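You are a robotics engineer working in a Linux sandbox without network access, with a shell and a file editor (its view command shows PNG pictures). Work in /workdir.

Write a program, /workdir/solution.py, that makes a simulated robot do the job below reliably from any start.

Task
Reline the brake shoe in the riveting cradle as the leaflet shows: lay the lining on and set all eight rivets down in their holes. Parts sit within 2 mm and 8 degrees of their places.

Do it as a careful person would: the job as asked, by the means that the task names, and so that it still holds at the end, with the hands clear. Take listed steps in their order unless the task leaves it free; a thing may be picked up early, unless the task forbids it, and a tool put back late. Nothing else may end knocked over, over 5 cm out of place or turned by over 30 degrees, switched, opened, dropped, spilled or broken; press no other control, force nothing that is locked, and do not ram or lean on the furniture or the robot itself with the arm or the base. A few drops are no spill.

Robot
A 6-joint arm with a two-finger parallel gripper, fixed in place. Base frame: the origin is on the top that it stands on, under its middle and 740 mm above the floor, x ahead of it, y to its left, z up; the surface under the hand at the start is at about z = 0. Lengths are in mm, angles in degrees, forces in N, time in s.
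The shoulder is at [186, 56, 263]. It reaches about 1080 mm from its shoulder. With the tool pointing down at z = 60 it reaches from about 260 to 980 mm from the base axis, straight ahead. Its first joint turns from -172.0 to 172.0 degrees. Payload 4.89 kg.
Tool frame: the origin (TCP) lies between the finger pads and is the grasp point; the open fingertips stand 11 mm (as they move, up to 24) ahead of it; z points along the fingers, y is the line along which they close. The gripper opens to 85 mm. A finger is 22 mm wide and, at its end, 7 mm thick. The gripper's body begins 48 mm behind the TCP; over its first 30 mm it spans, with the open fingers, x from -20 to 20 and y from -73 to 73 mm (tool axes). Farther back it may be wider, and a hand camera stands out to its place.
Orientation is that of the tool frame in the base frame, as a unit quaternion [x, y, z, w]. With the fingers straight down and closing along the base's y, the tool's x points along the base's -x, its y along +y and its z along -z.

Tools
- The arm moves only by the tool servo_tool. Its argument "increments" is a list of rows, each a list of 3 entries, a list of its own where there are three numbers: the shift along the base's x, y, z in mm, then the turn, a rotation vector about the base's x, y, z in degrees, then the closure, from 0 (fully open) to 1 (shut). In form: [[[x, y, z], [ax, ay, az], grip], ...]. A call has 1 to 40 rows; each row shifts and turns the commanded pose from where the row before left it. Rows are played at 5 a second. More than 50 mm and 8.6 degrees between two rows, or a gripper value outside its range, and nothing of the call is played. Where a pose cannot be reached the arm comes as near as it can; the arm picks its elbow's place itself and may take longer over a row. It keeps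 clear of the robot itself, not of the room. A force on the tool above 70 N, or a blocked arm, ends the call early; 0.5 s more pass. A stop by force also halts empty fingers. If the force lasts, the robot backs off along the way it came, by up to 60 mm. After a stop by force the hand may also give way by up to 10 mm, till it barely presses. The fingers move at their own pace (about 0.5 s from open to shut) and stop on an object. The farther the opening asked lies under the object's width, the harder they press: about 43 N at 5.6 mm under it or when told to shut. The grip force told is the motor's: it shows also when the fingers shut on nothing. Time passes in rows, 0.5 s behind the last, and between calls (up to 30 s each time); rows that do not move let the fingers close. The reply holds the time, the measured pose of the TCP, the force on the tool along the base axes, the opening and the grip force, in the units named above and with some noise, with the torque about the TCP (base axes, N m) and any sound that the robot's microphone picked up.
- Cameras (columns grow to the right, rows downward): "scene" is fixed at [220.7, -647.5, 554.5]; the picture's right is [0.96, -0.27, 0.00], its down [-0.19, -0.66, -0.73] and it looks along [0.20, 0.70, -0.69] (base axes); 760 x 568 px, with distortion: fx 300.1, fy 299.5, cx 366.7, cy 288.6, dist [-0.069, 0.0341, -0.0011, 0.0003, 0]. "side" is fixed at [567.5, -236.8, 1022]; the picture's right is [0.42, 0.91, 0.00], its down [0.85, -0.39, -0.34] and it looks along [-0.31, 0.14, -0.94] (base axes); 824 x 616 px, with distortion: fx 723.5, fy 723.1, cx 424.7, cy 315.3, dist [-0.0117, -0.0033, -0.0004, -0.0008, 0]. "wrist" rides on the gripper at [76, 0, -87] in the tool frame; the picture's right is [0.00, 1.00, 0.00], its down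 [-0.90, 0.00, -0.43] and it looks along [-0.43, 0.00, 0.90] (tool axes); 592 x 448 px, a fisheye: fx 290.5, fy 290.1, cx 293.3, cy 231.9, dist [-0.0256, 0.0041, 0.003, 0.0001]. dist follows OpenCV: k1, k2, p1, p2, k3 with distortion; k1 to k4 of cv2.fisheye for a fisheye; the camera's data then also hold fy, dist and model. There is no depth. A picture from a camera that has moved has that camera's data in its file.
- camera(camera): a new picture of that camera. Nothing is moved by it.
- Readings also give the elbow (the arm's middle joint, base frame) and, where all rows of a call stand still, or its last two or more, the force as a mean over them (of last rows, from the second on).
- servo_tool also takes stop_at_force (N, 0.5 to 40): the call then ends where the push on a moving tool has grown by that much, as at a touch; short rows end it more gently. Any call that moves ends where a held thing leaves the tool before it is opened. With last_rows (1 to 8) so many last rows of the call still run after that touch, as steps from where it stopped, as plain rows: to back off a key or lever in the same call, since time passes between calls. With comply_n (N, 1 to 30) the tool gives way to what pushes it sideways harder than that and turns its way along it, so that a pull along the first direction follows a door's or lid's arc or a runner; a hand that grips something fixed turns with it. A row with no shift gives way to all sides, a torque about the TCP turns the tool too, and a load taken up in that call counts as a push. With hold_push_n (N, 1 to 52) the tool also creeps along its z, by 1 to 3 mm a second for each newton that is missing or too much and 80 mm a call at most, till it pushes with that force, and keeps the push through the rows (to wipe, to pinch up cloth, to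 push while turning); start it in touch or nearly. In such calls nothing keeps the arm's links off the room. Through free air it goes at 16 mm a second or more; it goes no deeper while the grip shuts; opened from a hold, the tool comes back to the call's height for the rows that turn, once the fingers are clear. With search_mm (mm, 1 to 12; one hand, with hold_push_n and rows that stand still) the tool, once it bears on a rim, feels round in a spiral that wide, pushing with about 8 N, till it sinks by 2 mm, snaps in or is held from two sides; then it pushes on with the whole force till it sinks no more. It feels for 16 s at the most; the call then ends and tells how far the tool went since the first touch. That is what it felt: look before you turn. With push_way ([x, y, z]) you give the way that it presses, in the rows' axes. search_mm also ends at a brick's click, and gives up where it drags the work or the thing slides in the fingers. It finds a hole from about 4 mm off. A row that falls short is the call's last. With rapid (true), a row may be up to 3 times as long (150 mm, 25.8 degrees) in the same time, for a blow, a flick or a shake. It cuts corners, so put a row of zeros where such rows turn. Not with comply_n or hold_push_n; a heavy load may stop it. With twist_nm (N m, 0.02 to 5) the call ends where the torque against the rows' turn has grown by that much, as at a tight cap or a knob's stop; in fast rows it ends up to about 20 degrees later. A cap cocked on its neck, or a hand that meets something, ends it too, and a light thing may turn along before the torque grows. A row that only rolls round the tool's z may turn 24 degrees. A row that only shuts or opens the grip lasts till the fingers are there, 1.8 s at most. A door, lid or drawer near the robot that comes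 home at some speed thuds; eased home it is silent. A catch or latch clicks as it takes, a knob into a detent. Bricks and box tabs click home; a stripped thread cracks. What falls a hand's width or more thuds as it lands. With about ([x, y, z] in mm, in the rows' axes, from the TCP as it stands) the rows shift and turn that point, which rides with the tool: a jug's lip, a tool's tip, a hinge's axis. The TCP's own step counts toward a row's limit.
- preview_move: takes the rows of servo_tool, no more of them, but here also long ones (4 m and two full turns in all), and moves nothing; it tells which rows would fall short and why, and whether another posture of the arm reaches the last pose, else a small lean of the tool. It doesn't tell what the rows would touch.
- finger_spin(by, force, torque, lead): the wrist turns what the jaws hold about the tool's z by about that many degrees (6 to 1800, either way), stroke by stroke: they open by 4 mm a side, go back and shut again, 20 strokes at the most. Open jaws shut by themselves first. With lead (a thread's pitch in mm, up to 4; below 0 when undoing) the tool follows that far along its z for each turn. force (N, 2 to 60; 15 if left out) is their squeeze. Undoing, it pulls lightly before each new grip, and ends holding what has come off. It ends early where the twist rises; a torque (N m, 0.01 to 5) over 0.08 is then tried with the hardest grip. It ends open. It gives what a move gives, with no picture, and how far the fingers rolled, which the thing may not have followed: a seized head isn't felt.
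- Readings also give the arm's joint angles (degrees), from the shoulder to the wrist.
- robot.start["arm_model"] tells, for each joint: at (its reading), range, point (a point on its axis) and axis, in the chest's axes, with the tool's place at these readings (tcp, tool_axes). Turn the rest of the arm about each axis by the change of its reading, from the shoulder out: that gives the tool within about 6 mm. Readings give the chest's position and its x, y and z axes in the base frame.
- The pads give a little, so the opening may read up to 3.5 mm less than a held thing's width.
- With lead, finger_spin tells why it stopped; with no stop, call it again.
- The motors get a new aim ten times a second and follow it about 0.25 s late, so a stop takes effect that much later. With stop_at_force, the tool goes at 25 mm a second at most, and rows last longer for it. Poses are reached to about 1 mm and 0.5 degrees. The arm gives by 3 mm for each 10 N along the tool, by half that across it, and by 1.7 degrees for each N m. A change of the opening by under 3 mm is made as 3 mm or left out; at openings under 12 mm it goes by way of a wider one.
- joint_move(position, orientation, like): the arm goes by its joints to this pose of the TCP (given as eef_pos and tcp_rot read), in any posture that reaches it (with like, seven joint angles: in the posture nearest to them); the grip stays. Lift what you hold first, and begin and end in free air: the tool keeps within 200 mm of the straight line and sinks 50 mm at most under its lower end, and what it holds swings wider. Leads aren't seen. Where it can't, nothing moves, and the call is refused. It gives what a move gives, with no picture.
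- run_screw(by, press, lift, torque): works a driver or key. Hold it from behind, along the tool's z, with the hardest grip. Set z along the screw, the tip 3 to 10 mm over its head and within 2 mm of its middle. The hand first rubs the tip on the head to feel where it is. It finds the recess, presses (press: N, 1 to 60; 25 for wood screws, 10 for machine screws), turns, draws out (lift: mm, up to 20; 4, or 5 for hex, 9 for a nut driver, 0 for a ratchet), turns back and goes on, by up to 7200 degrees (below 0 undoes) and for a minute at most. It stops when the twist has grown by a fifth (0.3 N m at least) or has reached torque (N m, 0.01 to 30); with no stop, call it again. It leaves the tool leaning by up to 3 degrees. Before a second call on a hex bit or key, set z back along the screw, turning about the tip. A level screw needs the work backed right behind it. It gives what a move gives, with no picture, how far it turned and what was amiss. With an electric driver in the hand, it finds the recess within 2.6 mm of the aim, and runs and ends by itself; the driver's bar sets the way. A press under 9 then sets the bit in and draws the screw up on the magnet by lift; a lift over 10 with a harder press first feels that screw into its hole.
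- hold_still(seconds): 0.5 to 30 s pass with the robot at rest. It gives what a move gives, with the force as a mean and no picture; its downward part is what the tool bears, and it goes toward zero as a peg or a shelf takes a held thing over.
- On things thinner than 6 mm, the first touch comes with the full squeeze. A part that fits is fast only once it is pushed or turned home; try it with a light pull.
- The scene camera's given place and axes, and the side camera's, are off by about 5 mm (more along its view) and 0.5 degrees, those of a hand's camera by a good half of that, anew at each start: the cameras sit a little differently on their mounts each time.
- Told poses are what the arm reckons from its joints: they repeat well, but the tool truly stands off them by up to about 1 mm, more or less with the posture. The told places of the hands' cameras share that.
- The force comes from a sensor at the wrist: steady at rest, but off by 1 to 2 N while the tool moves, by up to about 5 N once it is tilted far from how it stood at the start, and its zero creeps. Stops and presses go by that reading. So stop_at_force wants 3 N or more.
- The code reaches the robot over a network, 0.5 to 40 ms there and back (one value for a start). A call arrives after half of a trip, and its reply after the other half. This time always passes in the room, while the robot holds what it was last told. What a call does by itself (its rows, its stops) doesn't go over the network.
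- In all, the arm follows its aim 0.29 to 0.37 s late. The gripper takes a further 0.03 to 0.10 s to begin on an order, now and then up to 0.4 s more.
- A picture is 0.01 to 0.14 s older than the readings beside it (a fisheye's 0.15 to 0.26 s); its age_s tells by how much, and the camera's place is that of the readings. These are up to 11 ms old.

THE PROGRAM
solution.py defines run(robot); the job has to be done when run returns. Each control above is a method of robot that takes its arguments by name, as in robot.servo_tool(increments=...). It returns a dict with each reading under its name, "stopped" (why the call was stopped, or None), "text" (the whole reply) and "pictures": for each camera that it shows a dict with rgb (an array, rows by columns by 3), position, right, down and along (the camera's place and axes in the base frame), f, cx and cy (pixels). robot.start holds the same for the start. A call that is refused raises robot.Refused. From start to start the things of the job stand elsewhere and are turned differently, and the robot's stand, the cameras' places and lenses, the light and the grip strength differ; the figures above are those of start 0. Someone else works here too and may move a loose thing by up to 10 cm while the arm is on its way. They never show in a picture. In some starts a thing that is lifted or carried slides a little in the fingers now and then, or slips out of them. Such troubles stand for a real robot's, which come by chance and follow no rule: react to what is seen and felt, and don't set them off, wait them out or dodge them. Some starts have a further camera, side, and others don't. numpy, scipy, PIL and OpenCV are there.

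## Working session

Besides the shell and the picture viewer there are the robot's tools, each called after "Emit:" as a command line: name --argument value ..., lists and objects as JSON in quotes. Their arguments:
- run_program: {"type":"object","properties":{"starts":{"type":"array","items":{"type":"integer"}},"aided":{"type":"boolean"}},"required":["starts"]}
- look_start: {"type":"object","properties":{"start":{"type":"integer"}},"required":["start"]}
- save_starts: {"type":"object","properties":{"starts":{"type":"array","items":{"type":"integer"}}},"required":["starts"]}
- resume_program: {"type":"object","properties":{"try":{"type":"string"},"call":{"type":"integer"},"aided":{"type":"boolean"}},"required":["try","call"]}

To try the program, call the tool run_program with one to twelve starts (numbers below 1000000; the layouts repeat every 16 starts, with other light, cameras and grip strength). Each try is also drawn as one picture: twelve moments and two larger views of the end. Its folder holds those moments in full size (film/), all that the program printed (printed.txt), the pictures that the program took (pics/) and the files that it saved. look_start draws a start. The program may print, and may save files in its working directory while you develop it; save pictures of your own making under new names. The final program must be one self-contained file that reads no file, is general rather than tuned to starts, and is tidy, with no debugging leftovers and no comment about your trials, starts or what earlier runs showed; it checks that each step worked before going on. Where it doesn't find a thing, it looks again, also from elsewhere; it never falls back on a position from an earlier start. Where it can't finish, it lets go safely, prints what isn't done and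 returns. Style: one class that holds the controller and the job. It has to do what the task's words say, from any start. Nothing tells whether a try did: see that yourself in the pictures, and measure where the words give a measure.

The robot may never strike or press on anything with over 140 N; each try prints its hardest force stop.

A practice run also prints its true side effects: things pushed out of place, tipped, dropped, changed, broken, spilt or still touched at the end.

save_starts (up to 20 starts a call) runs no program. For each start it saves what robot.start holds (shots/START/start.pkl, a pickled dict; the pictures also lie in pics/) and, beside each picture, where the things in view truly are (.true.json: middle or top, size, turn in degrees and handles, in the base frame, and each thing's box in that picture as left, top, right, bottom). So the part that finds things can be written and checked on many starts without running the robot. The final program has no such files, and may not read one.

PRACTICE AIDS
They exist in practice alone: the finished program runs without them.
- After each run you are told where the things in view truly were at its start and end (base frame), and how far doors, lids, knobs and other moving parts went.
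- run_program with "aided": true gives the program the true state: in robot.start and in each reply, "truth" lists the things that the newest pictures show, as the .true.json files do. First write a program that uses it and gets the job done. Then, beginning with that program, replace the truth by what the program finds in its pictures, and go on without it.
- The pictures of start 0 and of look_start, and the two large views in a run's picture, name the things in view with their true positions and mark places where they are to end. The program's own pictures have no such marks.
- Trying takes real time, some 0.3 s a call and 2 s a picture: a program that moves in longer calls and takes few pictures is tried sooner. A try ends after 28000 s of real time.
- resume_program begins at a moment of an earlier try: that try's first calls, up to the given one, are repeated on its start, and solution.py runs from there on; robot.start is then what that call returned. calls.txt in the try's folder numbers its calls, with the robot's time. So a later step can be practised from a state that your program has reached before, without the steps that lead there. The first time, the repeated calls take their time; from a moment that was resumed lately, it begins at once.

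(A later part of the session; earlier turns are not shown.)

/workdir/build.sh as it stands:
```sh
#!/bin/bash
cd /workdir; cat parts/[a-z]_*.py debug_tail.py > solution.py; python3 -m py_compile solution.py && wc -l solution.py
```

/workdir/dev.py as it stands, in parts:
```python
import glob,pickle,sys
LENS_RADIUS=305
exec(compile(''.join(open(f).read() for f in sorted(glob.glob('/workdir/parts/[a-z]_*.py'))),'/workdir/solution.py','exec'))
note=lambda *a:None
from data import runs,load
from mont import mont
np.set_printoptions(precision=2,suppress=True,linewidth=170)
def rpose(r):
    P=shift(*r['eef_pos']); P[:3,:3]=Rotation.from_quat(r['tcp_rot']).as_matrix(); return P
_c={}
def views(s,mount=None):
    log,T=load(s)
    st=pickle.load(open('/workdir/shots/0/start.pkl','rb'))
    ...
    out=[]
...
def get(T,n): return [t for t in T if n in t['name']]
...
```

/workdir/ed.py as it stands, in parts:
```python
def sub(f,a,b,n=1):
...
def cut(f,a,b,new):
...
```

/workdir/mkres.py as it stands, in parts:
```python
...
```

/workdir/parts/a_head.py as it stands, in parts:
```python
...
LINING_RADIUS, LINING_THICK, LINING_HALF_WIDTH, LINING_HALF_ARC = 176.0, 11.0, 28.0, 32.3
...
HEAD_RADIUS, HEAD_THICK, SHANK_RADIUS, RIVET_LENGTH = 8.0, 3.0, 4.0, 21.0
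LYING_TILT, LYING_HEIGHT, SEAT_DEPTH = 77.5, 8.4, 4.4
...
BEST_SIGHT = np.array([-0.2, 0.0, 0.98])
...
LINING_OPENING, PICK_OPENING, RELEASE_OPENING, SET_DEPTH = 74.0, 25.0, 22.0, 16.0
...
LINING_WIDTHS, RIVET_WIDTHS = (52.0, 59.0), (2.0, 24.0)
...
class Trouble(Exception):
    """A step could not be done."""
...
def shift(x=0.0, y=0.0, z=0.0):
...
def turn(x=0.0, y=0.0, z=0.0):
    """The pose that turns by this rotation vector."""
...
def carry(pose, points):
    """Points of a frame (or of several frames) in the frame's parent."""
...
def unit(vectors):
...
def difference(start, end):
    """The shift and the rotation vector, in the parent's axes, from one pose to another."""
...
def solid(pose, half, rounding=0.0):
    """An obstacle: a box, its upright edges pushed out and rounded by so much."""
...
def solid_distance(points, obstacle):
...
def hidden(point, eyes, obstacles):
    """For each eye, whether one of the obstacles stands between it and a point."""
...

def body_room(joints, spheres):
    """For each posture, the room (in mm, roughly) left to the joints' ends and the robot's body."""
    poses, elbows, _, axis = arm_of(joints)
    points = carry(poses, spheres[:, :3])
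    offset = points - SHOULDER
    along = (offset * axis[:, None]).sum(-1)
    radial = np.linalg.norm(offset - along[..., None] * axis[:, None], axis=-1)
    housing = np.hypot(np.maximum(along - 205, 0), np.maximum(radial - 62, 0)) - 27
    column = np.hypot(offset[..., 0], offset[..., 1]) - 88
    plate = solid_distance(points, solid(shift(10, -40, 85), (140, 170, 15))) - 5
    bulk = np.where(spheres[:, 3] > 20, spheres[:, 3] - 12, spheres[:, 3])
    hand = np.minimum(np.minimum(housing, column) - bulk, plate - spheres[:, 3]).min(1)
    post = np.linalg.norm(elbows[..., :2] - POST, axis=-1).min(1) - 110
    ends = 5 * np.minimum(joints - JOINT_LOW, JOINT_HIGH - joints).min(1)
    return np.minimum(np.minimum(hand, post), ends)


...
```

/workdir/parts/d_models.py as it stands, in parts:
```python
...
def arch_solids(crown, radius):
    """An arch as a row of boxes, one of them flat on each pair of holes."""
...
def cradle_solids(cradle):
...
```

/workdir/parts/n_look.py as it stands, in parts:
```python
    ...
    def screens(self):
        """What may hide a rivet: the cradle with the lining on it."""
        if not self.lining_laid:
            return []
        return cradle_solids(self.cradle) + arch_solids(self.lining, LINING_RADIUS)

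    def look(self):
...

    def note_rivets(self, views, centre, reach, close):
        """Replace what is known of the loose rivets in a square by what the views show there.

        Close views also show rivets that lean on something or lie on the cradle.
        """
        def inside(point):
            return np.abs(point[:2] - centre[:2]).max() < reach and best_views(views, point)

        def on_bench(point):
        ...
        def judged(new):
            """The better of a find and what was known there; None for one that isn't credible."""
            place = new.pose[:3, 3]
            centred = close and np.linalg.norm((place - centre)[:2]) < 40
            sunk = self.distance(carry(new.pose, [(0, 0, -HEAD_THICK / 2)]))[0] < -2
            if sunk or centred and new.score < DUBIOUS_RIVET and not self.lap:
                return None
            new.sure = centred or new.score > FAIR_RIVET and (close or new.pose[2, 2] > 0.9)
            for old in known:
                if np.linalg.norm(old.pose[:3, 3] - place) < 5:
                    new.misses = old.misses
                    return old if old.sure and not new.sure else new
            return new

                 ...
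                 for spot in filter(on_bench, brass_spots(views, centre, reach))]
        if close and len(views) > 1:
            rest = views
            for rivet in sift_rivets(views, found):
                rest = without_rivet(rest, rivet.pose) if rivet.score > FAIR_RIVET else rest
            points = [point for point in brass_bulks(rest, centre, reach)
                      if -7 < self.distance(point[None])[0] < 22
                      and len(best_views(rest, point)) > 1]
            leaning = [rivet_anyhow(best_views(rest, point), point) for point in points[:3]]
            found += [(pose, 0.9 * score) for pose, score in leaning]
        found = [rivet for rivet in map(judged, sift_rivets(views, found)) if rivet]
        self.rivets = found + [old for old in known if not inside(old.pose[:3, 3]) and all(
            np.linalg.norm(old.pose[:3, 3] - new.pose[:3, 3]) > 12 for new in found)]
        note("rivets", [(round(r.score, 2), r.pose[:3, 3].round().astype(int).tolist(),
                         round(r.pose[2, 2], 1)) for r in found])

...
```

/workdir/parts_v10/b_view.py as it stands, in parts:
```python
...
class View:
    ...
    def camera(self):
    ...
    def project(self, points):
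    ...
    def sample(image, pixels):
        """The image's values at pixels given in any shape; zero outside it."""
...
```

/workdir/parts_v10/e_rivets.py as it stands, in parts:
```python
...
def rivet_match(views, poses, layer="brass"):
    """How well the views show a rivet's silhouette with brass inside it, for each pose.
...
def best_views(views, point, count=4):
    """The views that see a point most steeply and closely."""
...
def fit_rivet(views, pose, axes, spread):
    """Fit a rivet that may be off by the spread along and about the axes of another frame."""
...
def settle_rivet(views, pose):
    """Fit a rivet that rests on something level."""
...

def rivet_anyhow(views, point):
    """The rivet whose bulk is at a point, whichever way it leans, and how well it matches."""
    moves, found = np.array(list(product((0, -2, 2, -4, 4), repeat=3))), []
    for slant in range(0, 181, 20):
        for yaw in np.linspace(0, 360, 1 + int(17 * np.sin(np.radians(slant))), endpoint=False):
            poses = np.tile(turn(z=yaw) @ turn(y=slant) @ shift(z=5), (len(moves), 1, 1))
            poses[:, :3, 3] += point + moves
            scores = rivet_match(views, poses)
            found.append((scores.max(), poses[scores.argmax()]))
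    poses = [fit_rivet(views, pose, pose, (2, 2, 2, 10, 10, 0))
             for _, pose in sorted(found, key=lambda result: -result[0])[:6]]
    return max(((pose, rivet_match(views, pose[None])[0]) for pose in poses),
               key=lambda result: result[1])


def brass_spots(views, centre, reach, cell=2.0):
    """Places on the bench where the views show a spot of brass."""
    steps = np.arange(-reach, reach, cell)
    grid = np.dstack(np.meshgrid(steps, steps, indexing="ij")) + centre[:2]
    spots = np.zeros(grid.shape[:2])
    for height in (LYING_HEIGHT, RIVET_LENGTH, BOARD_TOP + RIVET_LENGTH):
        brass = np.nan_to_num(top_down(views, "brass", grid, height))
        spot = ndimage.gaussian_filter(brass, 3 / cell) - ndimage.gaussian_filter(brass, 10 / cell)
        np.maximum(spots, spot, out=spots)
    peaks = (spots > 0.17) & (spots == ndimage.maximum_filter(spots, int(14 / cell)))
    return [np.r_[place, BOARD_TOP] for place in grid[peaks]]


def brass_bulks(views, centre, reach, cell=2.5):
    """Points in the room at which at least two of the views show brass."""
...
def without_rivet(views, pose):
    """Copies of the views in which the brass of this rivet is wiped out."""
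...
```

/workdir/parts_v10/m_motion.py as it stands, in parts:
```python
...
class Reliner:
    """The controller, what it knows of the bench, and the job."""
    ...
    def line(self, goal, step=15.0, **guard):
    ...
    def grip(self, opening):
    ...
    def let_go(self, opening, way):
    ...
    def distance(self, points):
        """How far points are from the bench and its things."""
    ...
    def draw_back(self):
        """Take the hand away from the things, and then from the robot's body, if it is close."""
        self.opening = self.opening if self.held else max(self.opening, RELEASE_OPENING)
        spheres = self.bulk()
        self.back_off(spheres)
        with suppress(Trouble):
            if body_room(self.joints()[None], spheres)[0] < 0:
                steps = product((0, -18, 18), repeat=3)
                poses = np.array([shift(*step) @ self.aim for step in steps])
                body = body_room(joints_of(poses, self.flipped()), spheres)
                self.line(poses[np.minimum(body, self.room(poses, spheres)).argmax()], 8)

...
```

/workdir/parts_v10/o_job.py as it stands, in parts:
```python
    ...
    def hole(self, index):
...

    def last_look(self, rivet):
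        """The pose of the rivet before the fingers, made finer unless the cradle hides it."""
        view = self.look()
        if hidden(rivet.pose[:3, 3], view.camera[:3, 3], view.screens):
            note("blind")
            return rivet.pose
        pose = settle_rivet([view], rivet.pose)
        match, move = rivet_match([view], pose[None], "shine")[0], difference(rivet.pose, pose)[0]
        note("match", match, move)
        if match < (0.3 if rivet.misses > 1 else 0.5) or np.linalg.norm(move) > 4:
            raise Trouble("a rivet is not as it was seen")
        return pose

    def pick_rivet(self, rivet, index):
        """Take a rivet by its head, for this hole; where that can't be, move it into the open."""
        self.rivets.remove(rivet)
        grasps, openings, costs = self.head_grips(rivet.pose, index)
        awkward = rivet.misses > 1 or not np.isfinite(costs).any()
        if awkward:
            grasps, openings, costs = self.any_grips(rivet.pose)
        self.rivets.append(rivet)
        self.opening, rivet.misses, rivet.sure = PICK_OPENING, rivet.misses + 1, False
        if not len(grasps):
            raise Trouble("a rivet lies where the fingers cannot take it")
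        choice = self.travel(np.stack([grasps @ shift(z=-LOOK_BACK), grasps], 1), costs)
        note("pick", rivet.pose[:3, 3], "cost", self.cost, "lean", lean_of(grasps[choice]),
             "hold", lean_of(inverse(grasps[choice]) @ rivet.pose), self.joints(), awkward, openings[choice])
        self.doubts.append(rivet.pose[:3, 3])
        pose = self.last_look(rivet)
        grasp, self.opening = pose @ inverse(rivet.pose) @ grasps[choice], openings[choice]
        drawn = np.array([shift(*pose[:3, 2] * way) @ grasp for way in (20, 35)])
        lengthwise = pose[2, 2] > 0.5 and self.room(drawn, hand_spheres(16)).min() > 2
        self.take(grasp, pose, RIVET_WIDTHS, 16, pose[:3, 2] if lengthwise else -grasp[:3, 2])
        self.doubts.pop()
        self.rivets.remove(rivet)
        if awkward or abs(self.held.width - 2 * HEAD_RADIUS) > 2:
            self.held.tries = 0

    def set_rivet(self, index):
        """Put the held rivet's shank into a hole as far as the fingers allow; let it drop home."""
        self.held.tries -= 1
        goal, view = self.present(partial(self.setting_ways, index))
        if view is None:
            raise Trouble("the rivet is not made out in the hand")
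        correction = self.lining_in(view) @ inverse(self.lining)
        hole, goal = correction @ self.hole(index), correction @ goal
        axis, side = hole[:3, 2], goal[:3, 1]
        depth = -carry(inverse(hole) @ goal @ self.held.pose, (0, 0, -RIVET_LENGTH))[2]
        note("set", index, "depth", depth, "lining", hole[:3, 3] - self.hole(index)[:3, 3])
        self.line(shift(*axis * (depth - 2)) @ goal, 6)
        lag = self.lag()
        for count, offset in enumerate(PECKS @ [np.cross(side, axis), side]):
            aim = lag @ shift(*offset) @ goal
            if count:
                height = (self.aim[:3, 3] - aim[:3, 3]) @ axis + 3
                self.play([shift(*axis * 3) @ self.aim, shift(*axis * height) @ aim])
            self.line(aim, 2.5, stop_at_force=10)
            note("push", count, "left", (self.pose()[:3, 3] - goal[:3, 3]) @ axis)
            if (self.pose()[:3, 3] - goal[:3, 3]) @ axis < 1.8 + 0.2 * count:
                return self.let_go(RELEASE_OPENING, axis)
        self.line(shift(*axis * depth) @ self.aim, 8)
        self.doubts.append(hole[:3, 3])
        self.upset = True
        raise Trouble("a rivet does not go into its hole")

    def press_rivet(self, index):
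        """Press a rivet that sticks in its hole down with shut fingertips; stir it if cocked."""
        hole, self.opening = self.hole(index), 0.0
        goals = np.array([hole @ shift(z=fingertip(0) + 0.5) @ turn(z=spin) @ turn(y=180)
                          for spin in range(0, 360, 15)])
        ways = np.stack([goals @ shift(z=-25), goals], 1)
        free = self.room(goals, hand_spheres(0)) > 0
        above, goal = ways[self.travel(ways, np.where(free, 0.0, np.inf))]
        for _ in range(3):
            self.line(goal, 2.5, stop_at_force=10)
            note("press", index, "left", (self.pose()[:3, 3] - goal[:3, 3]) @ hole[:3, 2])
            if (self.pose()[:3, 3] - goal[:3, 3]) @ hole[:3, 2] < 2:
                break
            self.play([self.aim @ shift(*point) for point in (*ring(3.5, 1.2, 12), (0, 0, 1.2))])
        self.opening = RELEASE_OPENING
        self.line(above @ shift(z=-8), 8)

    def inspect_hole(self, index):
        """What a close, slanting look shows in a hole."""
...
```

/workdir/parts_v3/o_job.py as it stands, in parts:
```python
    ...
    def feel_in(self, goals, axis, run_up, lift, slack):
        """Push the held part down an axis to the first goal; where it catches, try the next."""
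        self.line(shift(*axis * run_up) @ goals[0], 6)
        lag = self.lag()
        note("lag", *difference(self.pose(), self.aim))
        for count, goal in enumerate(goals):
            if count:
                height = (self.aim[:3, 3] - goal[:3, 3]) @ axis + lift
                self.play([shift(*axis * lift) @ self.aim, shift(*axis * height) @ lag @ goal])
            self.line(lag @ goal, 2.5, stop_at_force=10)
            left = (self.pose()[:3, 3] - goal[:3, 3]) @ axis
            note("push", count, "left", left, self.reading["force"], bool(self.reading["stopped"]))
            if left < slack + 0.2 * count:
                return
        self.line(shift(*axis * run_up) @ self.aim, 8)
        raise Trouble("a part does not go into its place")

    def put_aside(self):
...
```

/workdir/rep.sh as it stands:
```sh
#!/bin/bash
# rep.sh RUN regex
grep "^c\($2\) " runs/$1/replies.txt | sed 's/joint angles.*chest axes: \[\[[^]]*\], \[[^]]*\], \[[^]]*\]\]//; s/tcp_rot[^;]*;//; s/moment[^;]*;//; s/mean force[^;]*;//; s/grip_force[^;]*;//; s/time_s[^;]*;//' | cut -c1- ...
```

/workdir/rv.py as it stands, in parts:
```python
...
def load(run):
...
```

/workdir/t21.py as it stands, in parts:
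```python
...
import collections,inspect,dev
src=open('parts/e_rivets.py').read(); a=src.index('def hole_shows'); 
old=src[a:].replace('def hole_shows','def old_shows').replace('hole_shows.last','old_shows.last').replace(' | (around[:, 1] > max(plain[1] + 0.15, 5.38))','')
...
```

View /workdir/v/a.png

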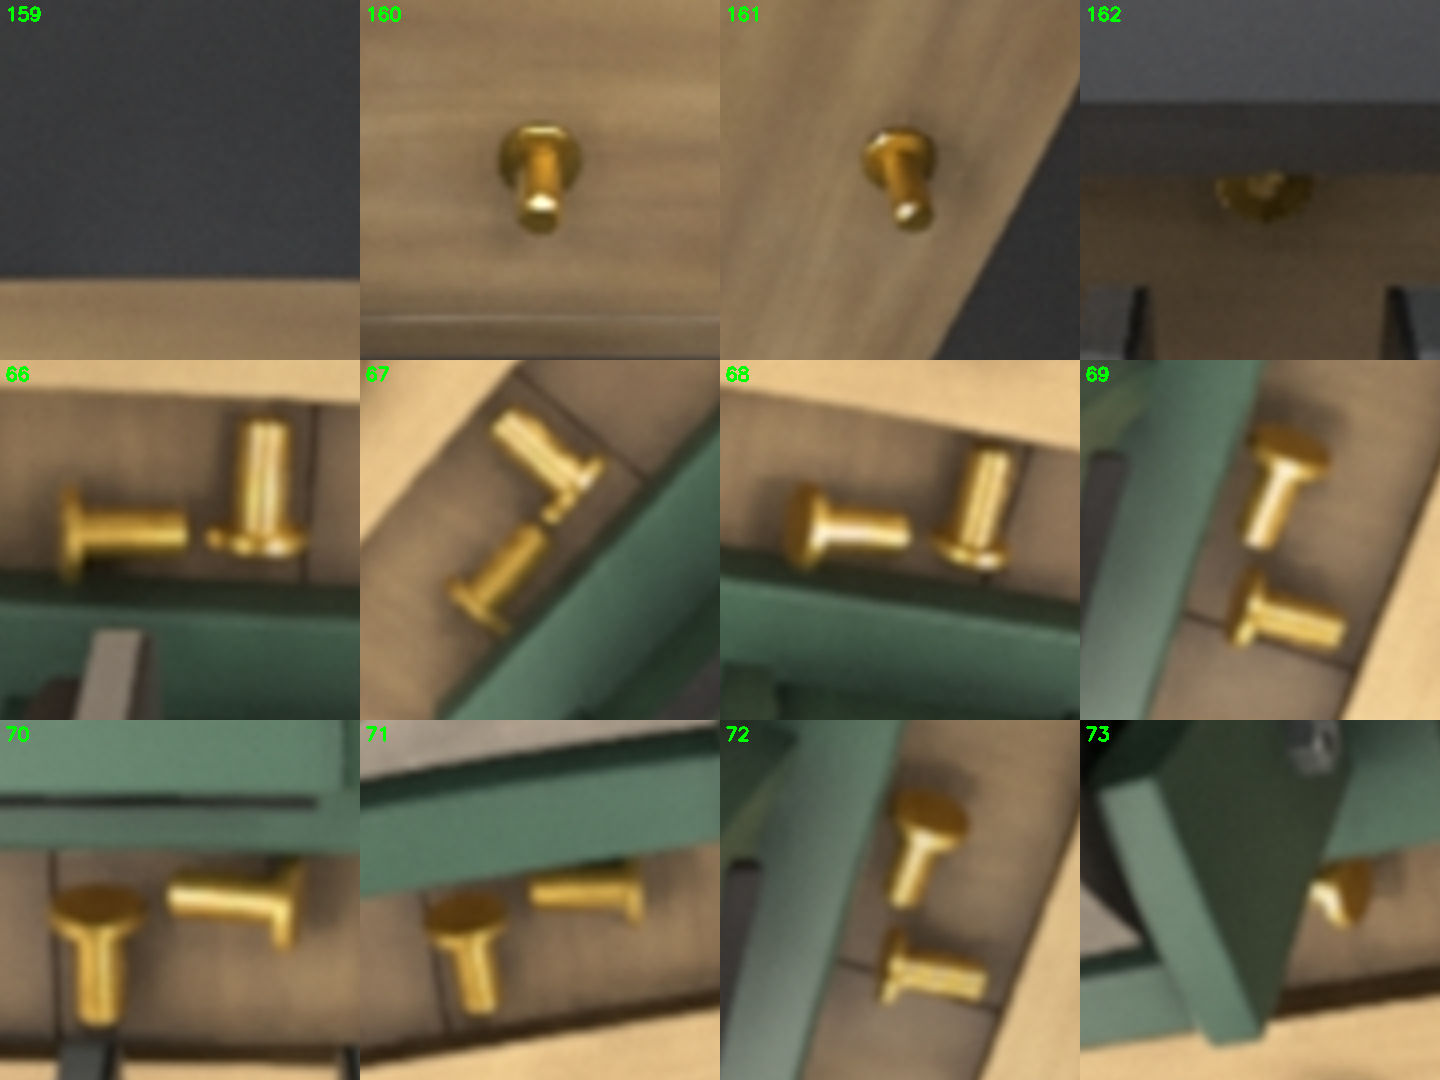

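```bash
cd /workdir && cat > t33.py <<'E'
import glob,re,collections
rows=[]
for f in sorted(glob.glob('runs/02[5-9]_*/notes.txt')+glob.glob('runs/0[34]*/notes.txt')):
    hold=None; seq=[]; cur=None
    def flush():
        global seq
        if seq and (len(seq)>1 and seq[0][0]=='s' and any(s[0]=='s' and (len(s[2])>=7 or s[2] and max(s[2])>9.5) for s in seq)):
            print(f.split('/')[1],'hold',hold,' '.join('d%.0f:'%s[1]+','.join('%.0f'%x for x in s[2]) if s[0]=='s' else s[1] for s in seq))
        seq=[]
    for l in open(f):
        w=l.split()[3:]
        if not w: continue
        if w[0]=='pick': flush(); hold=round(float(w[w.index('hold')+1])) if 'hold' in w else None
        elif w[0]=='set': seq.append(['s',float(w[3]),[]])
        elif w[0]=='push' and seq and seq[-1][0]=='s': seq[-1][2].append(float(w[3]))
        elif w[0]=='seat' and seq and len([s for s in seq if s[0]=='t'])<2: seq.append(['t','/'+w[2]])
        elif w[0]=='aside' and seq: seq.append(['a','ASIDE'])
        elif w[0]=='press' and seq and seq[-1][0]!='p': seq.append(['p','PRESS'])
        elif w[0]=='TROUBLE' and 'not down' in l and seq: seq.append(['a','NOTDOWN'])
    flush()
E
python3 t33.py
```

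```text
025_start10 hold 78 d15:6,6,7,6,6,8,7,7,0 /seated /seated
025_start8 hold 0 d16:5,8,9,8,7,4,7,9,8 d16:0 /seated
026_start11 hold 78 d15:3,4,3,6,6,5,4,5,3 /other /5 PRESS NOTDOWN
026_start6 hold 78 d15:12,11,10,9,1 /None /5 PRESS NOTDOWN
026_start6 hold 78 d15:9,8,8,8,6,8,6,4,4 d14:4,1 /other /5 PRESS
026_start9 hold 0 d16:7,8,4,4,7,8,4,6,7 d13:0 /seated
026_start9 hold 84 d14:5,5,6,5,4,6,-0 /seated
026_start9 hold 84 d15:6,7,5,5,6,3,6,5,6 d14:0 /seated /seated
027_start31 hold 0 d16:5,8,4,8,7,9,-1 /seated
027_start32 hold 0 d16:11,11,11,11,12,11,11,11,11 d16:11,11,11,11,11,11,11,11,11 ASIDE
027_start32 hold 0 d16:11,11,11,12,11,11,11,12,12 d16:11,11,11,11,11,11,11,11,11 ASIDE ASIDE
027_start36 hold 0 d16:6,7,6,7,6,6,1 /other /2 PRESS
027_start36 hold 0 d16:7,6,6,4,3,3,2 /other /3 PRESS
027_start37 hold 0 d16:4,7,6,8,7,8,7,1 /seated
027_start38 hold 0 d16:4,5,7,8,7,9,8,8,8 d16:0 /seated
027_start38 hold 0 d16:8,10,1 /seated
027_start38 hold 25 d14:3,3,3,3,3,3,3,3,3 /other /7 NOTDOWN
027_start38 hold 78 d16:8,6,8,8,8,8,8,6,8 d16:8,8,8,8,7,8,8,3 /other /7 PRESS
027_start39 hold 0 d16:4,7,7,9,3,8,9,1 /seated
027_start42 hold 0 d16:8,10,10,8,9,8,9,9,9 d14:1 /seated /seated
028_start48 hold 0 d16:7,9,4,8,8,9,1 /seated
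028_start48 hold 0 d16:7,9,5,8,7,9,9,7,7 d16:1 /seated
028_start72 hold 0 d16:5,8,8,7,8,8,8,9,8 d16:0 /seated
029_start13 hold 0 d16:4,7,8,8,3,7,6,-0 /seated
029_start2 hold 0 d16:8,9,6,7,8,8,7,7,5 ASIDE
029_start3 hold 10 d15:2,3,5,7,5,7,2 /seated
029_start3 hold 0 d16:8,9,4,7,7,9,0 /seated
029_start6 hold 0 d16:4,8,7,8,8,9,7,9,8 d16:0 /seated
030_start10 hold 0 d16:8,7,9,8,9,8,10,9,10 d14:0 /seated
030_start4 hold 0 d16:8,10,1 /seated
038_start84 hold 84 d15:6,7,7,8,7,6,1 /seated /seated
038_start91 hold 0 d16:8,8,10,10,10,10,8 d17:8,6,9,10,9,8,7 ASIDE
038_start91 hold 10 d15:4,4,7,8,9,7,8 d15:7,5,5,9,9,5,4 ASIDE ASIDE
040_start2 hold 78 d15:14,17,18,16,16,16,17 ASIDE
040_start6 hold 84 d15:8,9,9,7,8,8,7 d16:7,7,5,3,4,4,4 ASIDE
040_start6 hold 74 d14:5,7,6,3,3,6,6 d15:5,6,5,6,-0 /seated
040_start9 hold 78 d15:5,4,5,4,4,4,4 d14:0 /None
041_start2 hold 78 d14:9,9,8,8,8,7,7 d14:9,9,8,6,6,6,6 ASIDE
041_start3 hold 78 d15:6,7,7,7,6,6,6 d14:4,4,4,6,5,4,1 /None
041_start8 hold 0 d16:5,8,7,9,9,8,7 d16:4,-1 /seated
042_start3 hold 0 d16:12,13,12,12,12,12,12 d16:11,11,11,11,11,11,11 ASIDE
044_start4 hold 84 d15:8,8,7,6,7,7,7 d14:2,2 /other PRESS /seated
044_start6 hold 0 d16:8,4,8,8,9,10,8 d15:0 /seated /seated
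047_start108 hold 0 d16:4,4,4,6,8,7,7 d16:4,6,7,5,0 /seated
048_start0 hold 84 d15:6,6,6,6,7,7,7 d13:3,0 /None
048_start11 hold 84 d16:9,9,8,7,7,7,7 d16:14,14,13,12,11,1 /None PRESS NOTDOWN
048_start11 hold 0 d16: d15:9,3,4,3,3,3,4
048_start11 hold 84 d15:13,15,15,16,16,16,16 d13:15,16,16,17,16,16,15 ASIDE
048_start12 hold 0 d16:6,7,6,6,3,3,4 d13:7,7,7,7,7,8,8 ASIDE
048_start12 hold 0 d16:9,11,9,10,10,15,14 d13:9,7,7,6,6,6,7 ASIDE
048_start3 hold 38 d12:3,3,2,2,3,3,3 /None PRESS NOTDOWN
048_start3 hold 84 d15:8,9,9,8,8,8,9 d14:7,9,8,8,6,0 /seated
```

```bash
cd /workdir && cat > t34.py <<'E'
from rv import *
V,m=load('048_start11')
R=Reliner.__new__(Reliner); R.__dict__.update(m); R.lining_laid=True; R.rivets=[]; R.lap=0; R.seated=[True]*5+[False]*3
tilt=lambda p:np.degrees(np.arccos(p[2,2]))
for k in (75,78,82,86,90):
    views=V[k-2:k+1]
    for v in views: v.screens=R.screens()
    t=min([t for t in views[-1].truth if 'rivet' in t['name']],key=lambda t:np.linalg.norm(np.array(t['centre'])-(231,232,93)))
    print(k,t['centre'],t['tilt'],t['yaw'])
    vs=views
    for i in range(5): vs=without_rivet(vs,R.hole(i)@shift(z=-2))
    pts=brass_bulks(vs,R.hole(5)[:3,3],130)
    print(' bulks',pts.round(),[R.distance(p[None]).round(1) for p in pts])
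    for p in pts[:2]:
        bv=best_views(vs,p)
        pose,s=rivet_anyhow(bv,p); print('  anyhow',len(bv),carry(pose,(0,0,-10.5)).round(1),tilt(pose).round(),round(s,2),R.distance(carry(pose,[(0,0,-1.5),(0,0,-21)])))
    best=[]
    for yaw in range(0,360,10):
        P=shift(*t['centre'])@turn(z=yaw)@turn(y=t['tilt'])@shift(z=10.5)
        P=fit_rivet(views,P,P,(2,2,2,10,10,0)); best.append((rivet_match(views,P[None])[0],P))
    s,pose=max(best,key=lambda x:x[0]); print('  true',carry(pose,(0,0,-10.5)).round(1),tilt(pose).round(),round(s,2),R.distance(carry(pose,[(0,0,-1.5),(0,0,-21)])),'bulk pt',carry(pose,(0,0,-5)).round(1))
E
python3 t34.py
```

```text
75 [232.0, 236.0, 93.0] 133 30.0
 bulks [[226. 235.  88.]] [array([-2.1])]
  anyhow 3 [225.3 233.5  81.5] 16.0 0.71 [ 0.25 -7.19]
  true [231.6 236.   92.9] 132.0 0.73 [-2.12  5.15] bulk pt [227.5 235.7  89.2]
78 [232.0, 236.0, 93.0] 133 30.0
 bulks [[226. 235.  88.]] [array([-2.1])]
  anyhow 3 [226.4 235.   80.5] 3.0 0.71 [-0.57 -5.49]
  true [231.8 236.   91.5] 134.0 0.74 [-3.36  3.94] bulk pt [227.9 236.1  87.7]
82 [232.0, 236.0, 93.0] 133 30.0
 bulks [[226. 235.  88.]] [array([-2.1])]
  anyhow 3 [225.2 233.1  80. ] 16.0 0.71 [-1.19 -6.68]
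  true [231.7 235.7  91.5] 134.0 0.73 [-3.69  4.2 ] bulk pt [227.8 235.3  87.7]
86 [229.0, 234.0, 93.0] 128 -29.0
 bulks [[224. 237.  88.]] [array([-0.5])]
  anyhow 3 [223.5 234.4  85.2] 35.0 0.64 [ 3.67 -8.75]
  true [228.6 234.6  91.9] 131.0 0.65 [-1.22  3.33] bulk pt [225.  236.7  88.4]
90 [229.0, 234.0, 93.0] 128 -29.0
 bulks [[224. 237.  88.]] [array([-0.5])]
  anyhow 3 [226.5 235.7  87.4] 21.0 0.62 [  5.91 -10.13]
  true [228.6 234.4  91.9] 131.0 0.67 [-1.36  3.37] bulk pt [225.  236.5  88.3]
```

```bash
cd /workdir && ls t2[0-4].py t1[5-9].py 2>/dev/null; cat > t35.py <<'E'
"""close searches of the stress runs, replayed: t35.py tag"""
from rv import *
import re,sys,pickle,time
from multiprocessing import Pool
tilt=lambda p:np.degrees(np.arccos(np.clip(p[2,2],-1,1)))
def f(d):
    V,m=load(d); out=[]; seen={}
    L=open('runs/'+d+'/notes.txt').read().split('\n')
    for j,l in enumerate(L):
        if ' rivets ' not in l or ' board ' in L[j-1]: continue
        k=int(re.search(r'#(\d+)',l).group(1)); views=V[k-2:k+1]
        T=[t for t in views[-1].truth if t['name'].endswith('rivet')]
        cr=[t for t in views[-1].truth if 'cradle' in t['name']]
        if not T or cr and np.linalg.norm(np.array(cr[0]['centre'][:2])-m['cradle'][:2,3])>4: continue
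        A=np.zeros((3,3));b=np.zeros(3)
        for v in views:
            w=v.hand[:3,:3]@BEST_SIGHT; w=unit(w); M=np.eye(3)-np.outer(w,w); A+=M; b+=M@v.camera[:3,3]
        c=np.linalg.solve(A+1e-3*np.eye(3),b)
        R=Reliner.__new__(Reliner); R.__dict__.update(m); R.lining_laid=True; R.rivets=[]; R.lap=0
        home=lambda t,i:np.linalg.norm(carry(R.hole(i),(0,0,-15))-t['centre'])<4
        R.seated=[any(home(t,i) for t in T) for i in range(8)]
        loose=[t for t in T if not any(home(t,i) for i in range(8))]
        near=min(loose,key=lambda t:np.linalg.norm((t['centre']-c)[:2]),default=None)
        if near and np.linalg.norm((near['centre']-c)[:2])<70: c=np.array(near['centre'])
        key=tuple((c/6).round()); seen[key]=seen.get(key,0)+1
        if seen[key]>4: continue
        for v in views: v.screens=R.screens()
        t0=time.process_time(); R.note_rivets(views,c,130,True); t0=time.process_time()-t0
        F=[(carry(r.pose,(0,0,-10.5)),tilt(r.pose),r.score,r.sure) for r in R.rivets]
        out.append((d,k,c,[(np.array(t['centre']),t['tilt']) for t in loose],F,t0))
    return out
if __name__=='__main__':
    ds=[d.split('/')[1] for d in sorted(glob.glob('runs/04[0178]_*'))]
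    with Pool(4) as p: res=[o for x in p.imap(f,ds) for o in x]
    pickle.dump(res,open('v/%s.pkl'%sys.argv[1],'wb'))
E
cat > t36.py <<'E'
import pickle,sys,numpy as np
def judge(tag):
    J={}; ts=[]
    for d,k,c,T,F,t0 in pickle.load(open('v/%s.pkl'%tag,'rb')):
        ts.append(t0)
        for p,tl in T:
            if np.abs(p-c)[:2].max()<45:
                g=min(F,key=lambda f:np.linalg.norm(f[0]-p),default=None)
                e=np.linalg.norm(g[0]-p) if g else 99
                J[d,k,tuple(p.astype(int).tolist()),tl]=('ok',) if e<3.5 and abs(g[1]-tl)<20 else ('miss',) if e>25 else ('wrong',round(e,1),round(g[1]),round(g[2],2))
        for g in F:
            if g[3] and min([np.linalg.norm(g[0]-p) for p,_ in T]+[99])>25: J[d,k,'false',tuple(g[0].round().astype(int).tolist())]=('false',round(g[1]),round(g[2],2))
    from collections import Counter
    print(tag,len(ts),'cpu %.1f max %.1f'%(np.mean(ts),max(ts)),Counter(v[0] for v in J.values())); return J
Js=[judge(t) for t in sys.argv[1:]]
for key in sorted(set().union(*Js),key=str):
    vs=[J.get(key,('-',)) for J in Js]
    if len(Js)==1 and vs[0][0]!='ok' or len({v[0] for v in vs})>1: print(*key,*vs)
E
time python3 t35.py old && python3 t36.py old
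```

```text
t15.py
t16.py
t17.py
t18.py
t19.py
t20.py
t21.py
t22.py
t23.py
t24.py
old 355 cpu 0.9 max 5.8 Counter({'ok': 196, 'miss': 13, 'wrong': 12})
040_start1 80 (269, -2, 22) 77 ('wrong', np.float64(6.8), 78, np.float64(0.51))
040_start1 86 (269, -2, 22) 77 ('miss',)
040_start11 104 (173, 319, 10) 35 ('wrong', np.float64(13.5), 180, np.float64(0.62))
040_start13 35 (320, -258, 22) 0 ('miss',)
040_start6 70 (309, 157, 18) 77 ('wrong', np.float64(3.7), 79, np.float64(0.75))
040_start6 81 (307, 156, 18) 77 ('wrong', np.float64(4.1), 76, np.float64(0.69))
041_start10 37 (298, -163, 90) 100 ('wrong', np.float64(4.4), 96, np.float64(0.71))
041_start2 120 (290, -120, 22) 77 ('miss',)
041_start2 179 (290, -120, 22) 77 ('miss',)
041_start2 29 (290, -120, 22) 77 ('miss',)
047_start105 46 (313, -319, 22) 0 ('miss',)
047_start105 56 (313, -319, 22) 0 ('miss',)
048_start11 101 (385, 239, 6) 77 ('wrong', np.float64(5.7), 71, np.float64(0.75))
048_start11 104 (226, 235, 93) 152 ('miss',)
048_start11 126 (228, 232, 93) 138 ('miss',)
048_start11 177 (232, 235, 93) 131 ('wrong', np.float64(15.0), 22, np.float64(0.73))
048_start11 75 (232, 236, 93) 133 ('wrong', np.float64(7.1), 157, np.float64(0.65))
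048_start11 78 (232, 236, 93) 133 ('miss',)
048_start11 82 (232, 236, 93) 133 ('wrong', np.float64(15.1), 16, np.float64(0.71))
048_start11 86 (229, 234, 93) 128 ('wrong', np.float64(11.0), 34, np.float64(0.65))
048_start11 90 (229, 234, 93) 128 ('wrong', np.float64(8.9), 32, np.float64(0.65))
048_start12 66 (296, -170, 88) 78 ('miss',)
048_start15 43 (330, -209, 6) 77 ('wrong', np.float64(4.8), 63, np.float64(0.65))
048_start5 77 (140, -113, 10) 180 ('miss',)
048_start5 91 (140, -113, 10) 180 ('miss',)
real	3m21.043s
user	5m56.243s
sys	0m7.779s
```

```bash
cd /workdir && cp -r parts parts_v11 && python3 - <<'E'
from ed import *
cut('e_rivets.py','def rivet_anyhow','def brass_spots','''def rivet_anyhow(views, point, possible):
    """The rivet whose bulk is at a point, whichever way it leans, and how well it matches.

    Of the possible poses, one that leaves brass unexplained counts for less.
    """
    def brass(views):
        return sum(view.sample(view.layers["brass"], view.project(point + 4 * moves)).sum()
                   for view in views)

    moves, found = np.array(list(product((0, -2, 2, -4, 4), repeat=3))), []
    for slant in range(0, 181, 20):
        best = []
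        for yaw in np.linspace(0, 360, 1 + int(17 * np.sin(np.radians(slant))), endpoint=False):
            poses = np.tile(turn(z=yaw) @ turn(y=slant) @ shift(z=5), (len(moves), 1, 1))
            poses[:, :3, 3] += point + moves
            scores = rivet_match(views, poses)
            best.append((scores.max(), poses[scores.argmax()]))
        for _, pose in sorted(best, key=lambda result: -result[0])[:2]:
            pose = fit_rivet(views, pose, pose, (2, 2, 2, 10, 10, 0))
            if possible(pose):
                unexplained = brass(without_rivet(views, pose)) / (brass(views) + 1e-6)
                found.append((pose, rivet_match(views, pose[None])[0], unexplained))
    return max(found, key=lambda result: result[1] - result[2] / 2, default=(None, 0.0))[:2]


''')
sub('n_look.py','''    def note_rivets(self''','''    def can_rest(self, pose):
        """Whether a rivet can have this pose; only in the lining may its head be sunk."""
        ends = carry(pose, [(0, 0, -HEAD_THICK / 2), (0, 0, -RIVET_LENGTH)])
        head, tip = self.distance(ends)
        return (max(head, tip) if ends[0, 2] > 60 else head) > -2 and ends[1, 2] > -3

    def note_rivets(self''')
sub('n_look.py','''            sunk = self.distance(carry(new.pose, [(0, 0, -HEAD_THICK / 2)]))[0] < -2
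            if sunk or centred and''','''            if not self.can_rest(new.pose) or centred and''')
sub('n_look.py','''            leaning = [rivet_anyhow(best_views(rest, point), point) for point in points[:3]]
''','''            leaning = [rivet_anyhow(best_views(rest, point), point, self.can_rest)
                       for point in points[:3]]
''')
sub('n_look.py','''        """What may hide a rivet: the cradle with the lining on it."""
        if not self.lining_laid:
            return []
        return cradle_solids(self.cradle) + arch_solids(self.lining, LINING_RADIUS)
''','''        """What may hide a rivet: the robot's base plate, and the cradle with the lining on it."""
        if not self.lining_laid:
            return []
        return [base_plate()] + cradle_solids(self.cradle) + arch_solids(self.lining, LINING_RADIUS)
''')
sub('a_head.py','solid_distance(points, solid(shift(10, -40, 85), (140, 170, 15))) - 5','solid_distance(points, base_plate()) - 5')
sub('a_head.py','''def body_room(''','''def base_plate():
    return solid(shift(10, -40, 85), (140, 170, 15))


def body_room(''')
E
time python3 t35.py new && python3 t36.py old new
```

```text
old 355 cpu 0.9 max 5.8 Counter({'ok': 196, 'miss': 13, 'wrong': 12})
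new 355 cpu 0.9 max 6.1 Counter({'ok': 207, 'miss': 8, 'wrong': 6})
048_start11 104 (226, 235, 93) 152 ('miss',) ('ok',)
048_start11 126 (228, 232, 93) 138 ('miss',) ('ok',)
048_start11 177 (232, 235, 93) 131 ('wrong', np.float64(15.0), 22, np.float64(0.73)) ('ok',)
048_start11 75 (232, 236, 93) 133 ('wrong', np.float64(7.1), 157, np.float64(0.65)) ('ok',)
048_start11 78 (232, 236, 93) 133 ('miss',) ('ok',)
048_start11 82 (232, 236, 93) 133 ('wrong', np.float64(15.1), 16, np.float64(0.71)) ('ok',)
048_start11 86 (229, 234, 93) 128 ('wrong', np.float64(11.0), 34, np.float64(0.65)) ('ok',)
048_start11 90 (229, 234, 93) 128 ('wrong', np.float64(8.9), 32, np.float64(0.65)) ('ok',)
048_start15 43 (330, -209, 6) 77 ('wrong', np.float64(4.8), 63, np.float64(0.65)) ('ok',)
048_start5 77 (140, -113, 10) 180 ('miss',) ('ok',)
048_start5 91 (140, -113, 10) 180 ('miss',) ('ok',)
real	3m38.962s
user	6m25.342s
sys	0m7.391s
```

```bash
cd /workdir && ./rep.sh 048_start11 "77[0-8]" 420; grep "c77[0-9] " runs/048_start11/notes.txt | cut -c1-170; grep -h "press [0-9]" runs/04[0-8]_*/notes.txt runs/038*/notes.txt | awk '{printf "%s ", $7}'
```

```text
c770 servo_tool 19 [-32.0 72.4 -40.3] {} |  eef_pos: [210.1, 250.6, 133.8] ;  force: [0.2, 1.4, 0.6] ;   opening: 0.0 ;  
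c771 servo_tool 11 [8.1 -8.1 -22.2] {'stop_at_force': 10} |  eef_pos: [216.4, 244.8, 116.2] ;  force: [-0.8, 2.2, 1.6] ;  opening: 0.0 ;   ; stopped in row 11: the force on the tool changed by as much as was asked; the commanded pose now lies on the row's line, as far along as the tool got
c772 servo_tool 15 [0.4 -0.4 -1.1] {} |  eef_pos: [216.4, 245.5, 115.6] ;  force: [-2.5, 4.3, 1.8] ;  opening: 0.0 ;  
c773 servo_tool 3 [1.4 -1.6 -3.2] {'stop_at_force': 10} |  eef_pos: [216.4, 245.4, 115.6] ;  force: [-0.6, 2.1, 1.1] ;  opening: 0.0 ;   ; stopped in row 3: the force on the tool changed by as much as was asked; the commanded pose now lies on the row's line, as far along as the tool got
c774 servo_tool 15 [0.4 -0.4 -1.1] {} |  eef_pos: [216.9, 246.9, 115.2] ;  force: [-2.5, 5.0, 2.6] ;  opening: 0.0 ;  
c775 servo_tool 3 [1.4 -2.2 -2.6] {'stop_at_force': 10} |  eef_pos: [216.9, 246.6, 115.4] ;  force: [-1.1, 2.5, 1.2] ;  opening: 0.0 ;   ; stopped in row 3: the force on the tool changed by as much as was asked; the commanded pose now lies on the row's line, as far along as the tool got
c776 servo_tool 15 [0.4 -0.4 -1.1] {} |  eef_pos: [217.3, 247.2, 114.8] ;  force: [-1.7, 4.7, 2.8] ;  opening: 0.0 ;  
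c777 servo_tool 5 [-9.7 7.3 26.9] {} |  eef_pos: [217.7, 248.1, 117.1] ;  force: [-16.3, 8.1, 33.4] ;  opening: 14.7 ;   ; stops so far: 1, the hardest at 70 N ; stopped in row 2: the force on the tool passed its limit at 70 N (the readings are from after the stop); the commanded pose is now the measured one
c778 servo_tool 5 [0.0 0.0 30.0] {} |  eef_pos: [216.8, 247.2, 145.4] ;  force: [-0.2, 1.6, 0.1] ;  opening: 22.1 ;   ; stops so far: 1, the hardest at 70 N
1337s c771 #171 stopped: stopped in row 11: the force on the tool changed by as much as was ask | open 0.00 at (216.40 244.80 116.20)
1337s c771 #171 press 5 left 5.05
1342s c773 #171 stopped: stopped in row 3: the force on the tool changed by as much as was aske | open 0.00 at (216.40 245.40 115.60)
1342s c773 #171 press 5 left 4.71
1347s c775 #171 stopped: stopped in row 3: the force on the tool changed by as much as was aske | open 0.00 at (216.90 246.60 115.40)
1347s c775 #171 press 5 left 4.76
1352s c777 #171 TROUBLE stopped in row 2: the force on the tool passed its limit at 70 N (the readings are from after the stop); the commanded pose is now the measured on
1352s c777 #171 stopped: stopped in row 2: the force on the tool passed its limit at 70 N (the  | open 14.70 at (217.70 248.10 117.10)
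1352s c777 #171 back off [4.7 29.9 31.3] [4.7 29.9 31.3]
-0.67 9.58 -0.06 10.57 9.01 -0.07 0.69 0.77 5.64 5.04 4.40 4.97 3.03 2.52 5.05 4.71 4.76 0.45 10.63 5.87 5.88 8.30 0.37 -0.13 8.62 -0.06 
```

```bash
cd /workdir && python3 - <<'E'
from ed import *
sub('o_job.py','''        self.opening = RELEASE_OPENING
        self.line(above @ shift(z=-8), 8)
''','''        self.line(above @ shift(z=-8), 8)
        self.grip(RELEASE_OPENING)
''')
sub('m_motion.py','''        self.opening = self.opening if self.held else max(self.opening, RELEASE_OPENING)
''','''        if not self.held and self.reading["opening"] > RIVET_WIDTHS[0]:
            self.opening = max(self.opening, RELEASE_OPENING)
''')
sub('o_job.py','''            note("push", count, "left", (self.pose()[:3, 3] - goal[:3, 3]) @ axis)
            if (self.pose()[:3, 3] - goal[:3, 3]) @ axis < 1.8 + 0.2 * count:
                return self.let_go(RELEASE_OPENING, axis)
''','''            left = (self.pose()[:3, 3] - goal[:3, 3]) @ axis
            note("push", count, "left", left)
            if left < 1.8 + 0.2 * count:
                return self.let_go(RELEASE_OPENING, axis)
            if left > depth - SEAT_DEPTH:
                break
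''')
sub('o_job.py','''        """Put the held rivet's shank into a hole as far as the fingers allow; let it drop home."""
''','''        """Put the held rivet's shank into a hole as far as the fingers allow; let it drop home.

        A shank that stops on the counterbore's floor pecks for the hole; one above it gives up.
        """
''')
cut('o_job.py','    def last_look','    def pick_rivet','''    def last_look(self, rivet):
        """The pose of the rivet before the fingers, made finer unless something hides it."""
        view = self.look()
        pose = settle_rivet([view], rivet.pose)
        match, move = rivet_match([view], pose[None], "shine")[0], difference(rivet.pose, pose)[0]
        head, tip = (hidden(end, view.camera[:3, 3], view.screens)
                     for end in carry(rivet.pose, [(0, 0, 0), (0, 0, -RIVET_LENGTH)]))
        note("match", match, move, head, tip)
        if not head and match > (0.3 if rivet.misses > 1 else 0.5) and np.linalg.norm(move) < 4:
            return pose
        if head or tip:
            return rivet.pose
        raise Trouble("a rivet is not as it was seen")

''')
E
cat > t37.py <<'E'
from rv import *
V,m=load('048_start5')
R=Reliner.__new__(Reliner); R.__dict__.update(m); R.lining_laid=True
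for i in (159,160,161,162,170,174):
    print(i,[hidden(np.array([141,-113,z]),V[i].camera[:3,3],R.screens()) for z in (0,21)])
E
python3 t37.py
```

```text
159 [np.True_, np.True_]
160 [np.False_, np.False_]
161 [np.False_, np.False_]
162 [np.False_, np.True_]
170 [np.False_, np.True_]
174 [np.False_, np.True_]
```

```bash
cd /workdir && python3 mkres.py 048_start11 231 229 88 5 53 356 -45 && sed -i 's/self.seated=\[i!=5 for i in range(8)\]/self.seated=[i<5 for i in range(8)]/' solution.py && sed -n '345,350p' runs/048_start11/calls.txt
```

```text
2025 solution.py
345 584.6 s preview_move
346 586.9 s servo_tool
347 586.9 s camera
348 595.8 s servo_tool
349 596.6 s servo_tool
350 596.8 s preview_move
```

Emit:
resume_program --try "048_start11" --call 358 --aided true

```text
start 11: the program ran to its end; ended at 768 s after 77 calls; force stops 0; side effects: none; picture: runs/049_start11/film.png
truly, at the start (base frame, mm): new brake lining middle [53.0, 356.0, 32.0], turned -45.0 degrees; brass rivet middle [195.0, 109.0, 10.0], turned 122.0 degrees; brass rivet middle [576.0, -66.0, 10.0], turned 143.0 degrees; brass rivet middle [532.0, -102.0, 22.0], turned -16.0 degrees; brass rivet middle [474.0, 14.0, 22.0], turned -41.0 degrees; brass rivet middle [433.0, -72.0, 22.0], turned -133.0 degrees; brass rivet middle [508.0, -16.0, 22.0], turned -41.0 degrees; brass rivet middle [460.0, -124.0, 10.0], turned -52.0 degrees; brass rivet middle [505.0, 111.0, 22.0], turned -52.0 degrees; rivet board middle [488.0, -4.0, 10.0], turned -41.0 degrees
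truly, at the end (base frame, mm): new brake lining middle [273.0, 167.0, 89.0], turned -45.0 degrees; brass rivet middle [266.0, 196.0, 92.0], turned -168.0 degrees; brass rivet middle [576.0, -66.0, 10.0], turned 143.0 degrees; brass rivet middle [243.0, 173.0, 92.0], turned 56.0 degrees; brass rivet middle [209.0, 208.0, 76.0], turned 98.0 degrees; brass rivet middle [302.0, 160.0, 92.0], turned -81.0 degrees; brass rivet middle [513.0, -49.0, 22.0], turned 34.0 degrees; brass rivet middle [231.0, 230.0, 76.0], turned -124.0 degrees; brass rivet middle [279.0, 137.0, 92.0], turned -79.0 degrees; riveting cradle middle [272.0, 166.0, 49.0], turned -45.0 degrees; relining leaflet middle [435.0, 384.0, 133.0], turned -45.0 degrees; rivet board middle [488.0, -4.0, 10.0], turned -41.0 degrees; lining board middle [67.0, 370.0, 6.0], turned -45.0 degrees
[True, True, True, True, True, True, False, False]
```

```bash
cd /workdir && grep -v "stopped: stopped in row [0-9]*: the force on the tool changed" runs/049_start11/notes.txt | cut -c1-190 | head -50; python3 mkres.py 048_start5 141 -113 8 7 294 209 -91
```

```text
617s c9 #2 rivets ((0.73 (224 235 85) -0.70))
634s c11 #2 pick [224.5 234.5 85.3] cost 21.20 lean 24.00 hold 119.63 [52.4 -5.6 143.1 131.1 113.2 135.8] True 30.00
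634s c12 #3 match 0.66 [0.1 -0.0 0.0] False False
642s c16 #3 load 0.43
645s c19 #4 held 0.08 [-0.2 0.0 -0.0] [-9.4 6.4 0.0] cost 42.06 lean 8.84 [64.9 7.1 144.3 144.6 95.7 130.7]
645s c19 #4    true slide [-3.1 -0.6 -0.8] err [2.3 -0.4 -0.3]
645s c19 #4 aside [92.2 328.6 49.5] 8.84 -0.50
652s c23 #4 TROUBLE a rivet had to be put down again
656s c29 #6 flip
670s c34 #7 rivets ((0.79 (92 327 12) -1.00))
695s c36 #7 pick [91.5 327.4 12.0] cost 0.09 lean 0.00 hold 180.00 [59.1 21.9 120.6 -37.5 -90.0 89.1] True 15.00
695s c37 #8 match 0.80 [1.0 -0.1 0.0] False False
703s c41 #8 load 0.03
708s c44 #9 held 0.18 [-0.7 -0.0 -0.3] [-0.3 -7.3 -0.0] cost 52.87 lean 60.00 [106.9 28.9 130.0 18.1 -139.8 53.1]
708s c44 #9    true slide [-0.0 -0.0 1.0] err [0.7 -0.0 -1.3]
708s c44 #9 aside [1.7 366.6 45.0] 60.00 -0.50
715s c48 #9 TROUBLE a rivet had to be put down again
728s c57 #12 rivets ((0.69 (14 387 20) 0.20))
734s c59 #12 pick [13.6 386.6 20.4] cost 27.88 lean 0.00 hold 77.50 [76.2 29.8 108.9 -41.3 -90.0 31.5] False 25.00
734s c60 #13 match 0.76 [-0.7 1.0 0.0] False False
741s c64 #13 load 0.06
746s c67 #14 held 0.58 [0.1 0.1 0.1] [5.0 -0.6 0.2] cost 21.93 lean 50.31 [-5.6 36.9 128.2 -57.8 -60.7 -152.2]
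746s c67 #14    true slide [-1.4 -0.5 0.4] err [1.5 0.3 -0.4]
746s c67 #14 set 5 depth 14.75 lining [0.6 0.2 0.1]
750s c69 #14 push 0 left -0.15
754s c72 #15 seat 5 seated (0.62 1.00 1.00 0.00)
754s c72 #15 flip
768s c77 #16 cpu 48.99
2025 solution.py
```

Emit:
resume_program --try "048_start5" --call 607 --aided true

```text
start 5: the program ran to its end; ended at 1193 s after 55 calls; force stops 0; side effects: none; picture: runs/050_start5/film.png
truly, at the start (base frame, mm): new brake lining middle [294.0, 209.0, 32.0], turned -91.0 degrees; brass rivet middle [212.0, -205.0, 10.0], turned -178.0 degrees; brass rivet middle [403.0, -9.0, 10.0], turned 104.0 degrees; brass rivet middle [238.0, -446.0, 6.0], turned 68.0 degrees; brass rivet middle [320.0, -312.0, 22.0], turned -90.0 degrees; brass rivet middle [286.0, -293.0, 22.0], turned 132.0 degrees; brass rivet middle [320.0, -358.0, 22.0], turned -90.0 degrees; brass rivet middle [179.0, -419.0, 10.0], turned 23.0 degrees; brass rivet middle [347.0, -442.0, 10.0], turned 125.0 degrees; rivet board middle [315.0, -335.0, 10.0], turned -90.0 degrees
truly, at the end (base frame, mm): new brake lining middle [311.0, -74.0, 89.0], turned -90.0 degrees; brass rivet middle [326.0, -148.0, 77.0], turned -78.0 degrees; brass rivet middle [295.0, -49.0, 92.0], turned 96.0 degrees; brass rivet middle [295.0, -149.0, 77.0], turned 31.0 degrees; brass rivet middle [326.0, -1.0, 76.0], turned -127.0 degrees; brass rivet middle [295.0, -1.0, 76.0], turned 80.0 degrees; brass rivet middle [326.0, -100.0, 92.0], turned 10.0 degrees; brass rivet middle [294.0, -100.0, 92.0], turned 26.0 degrees; brass rivet middle [326.0, -49.0, 92.0], turned 1.0 degrees; riveting cradle middle [310.0, -75.0, 49.0], turned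 -90.0 degrees; relining leaflet middle [575.0, -107.0, 133.0], turned -91.0 degrees; rivet board middle [315.0, -335.0, 10.0], turned -90.0 degrees; lining board middle [314.0, 209.0, 6.0], turned -91.0 degrees
[True, True, True, True, True, True, True, True]
```

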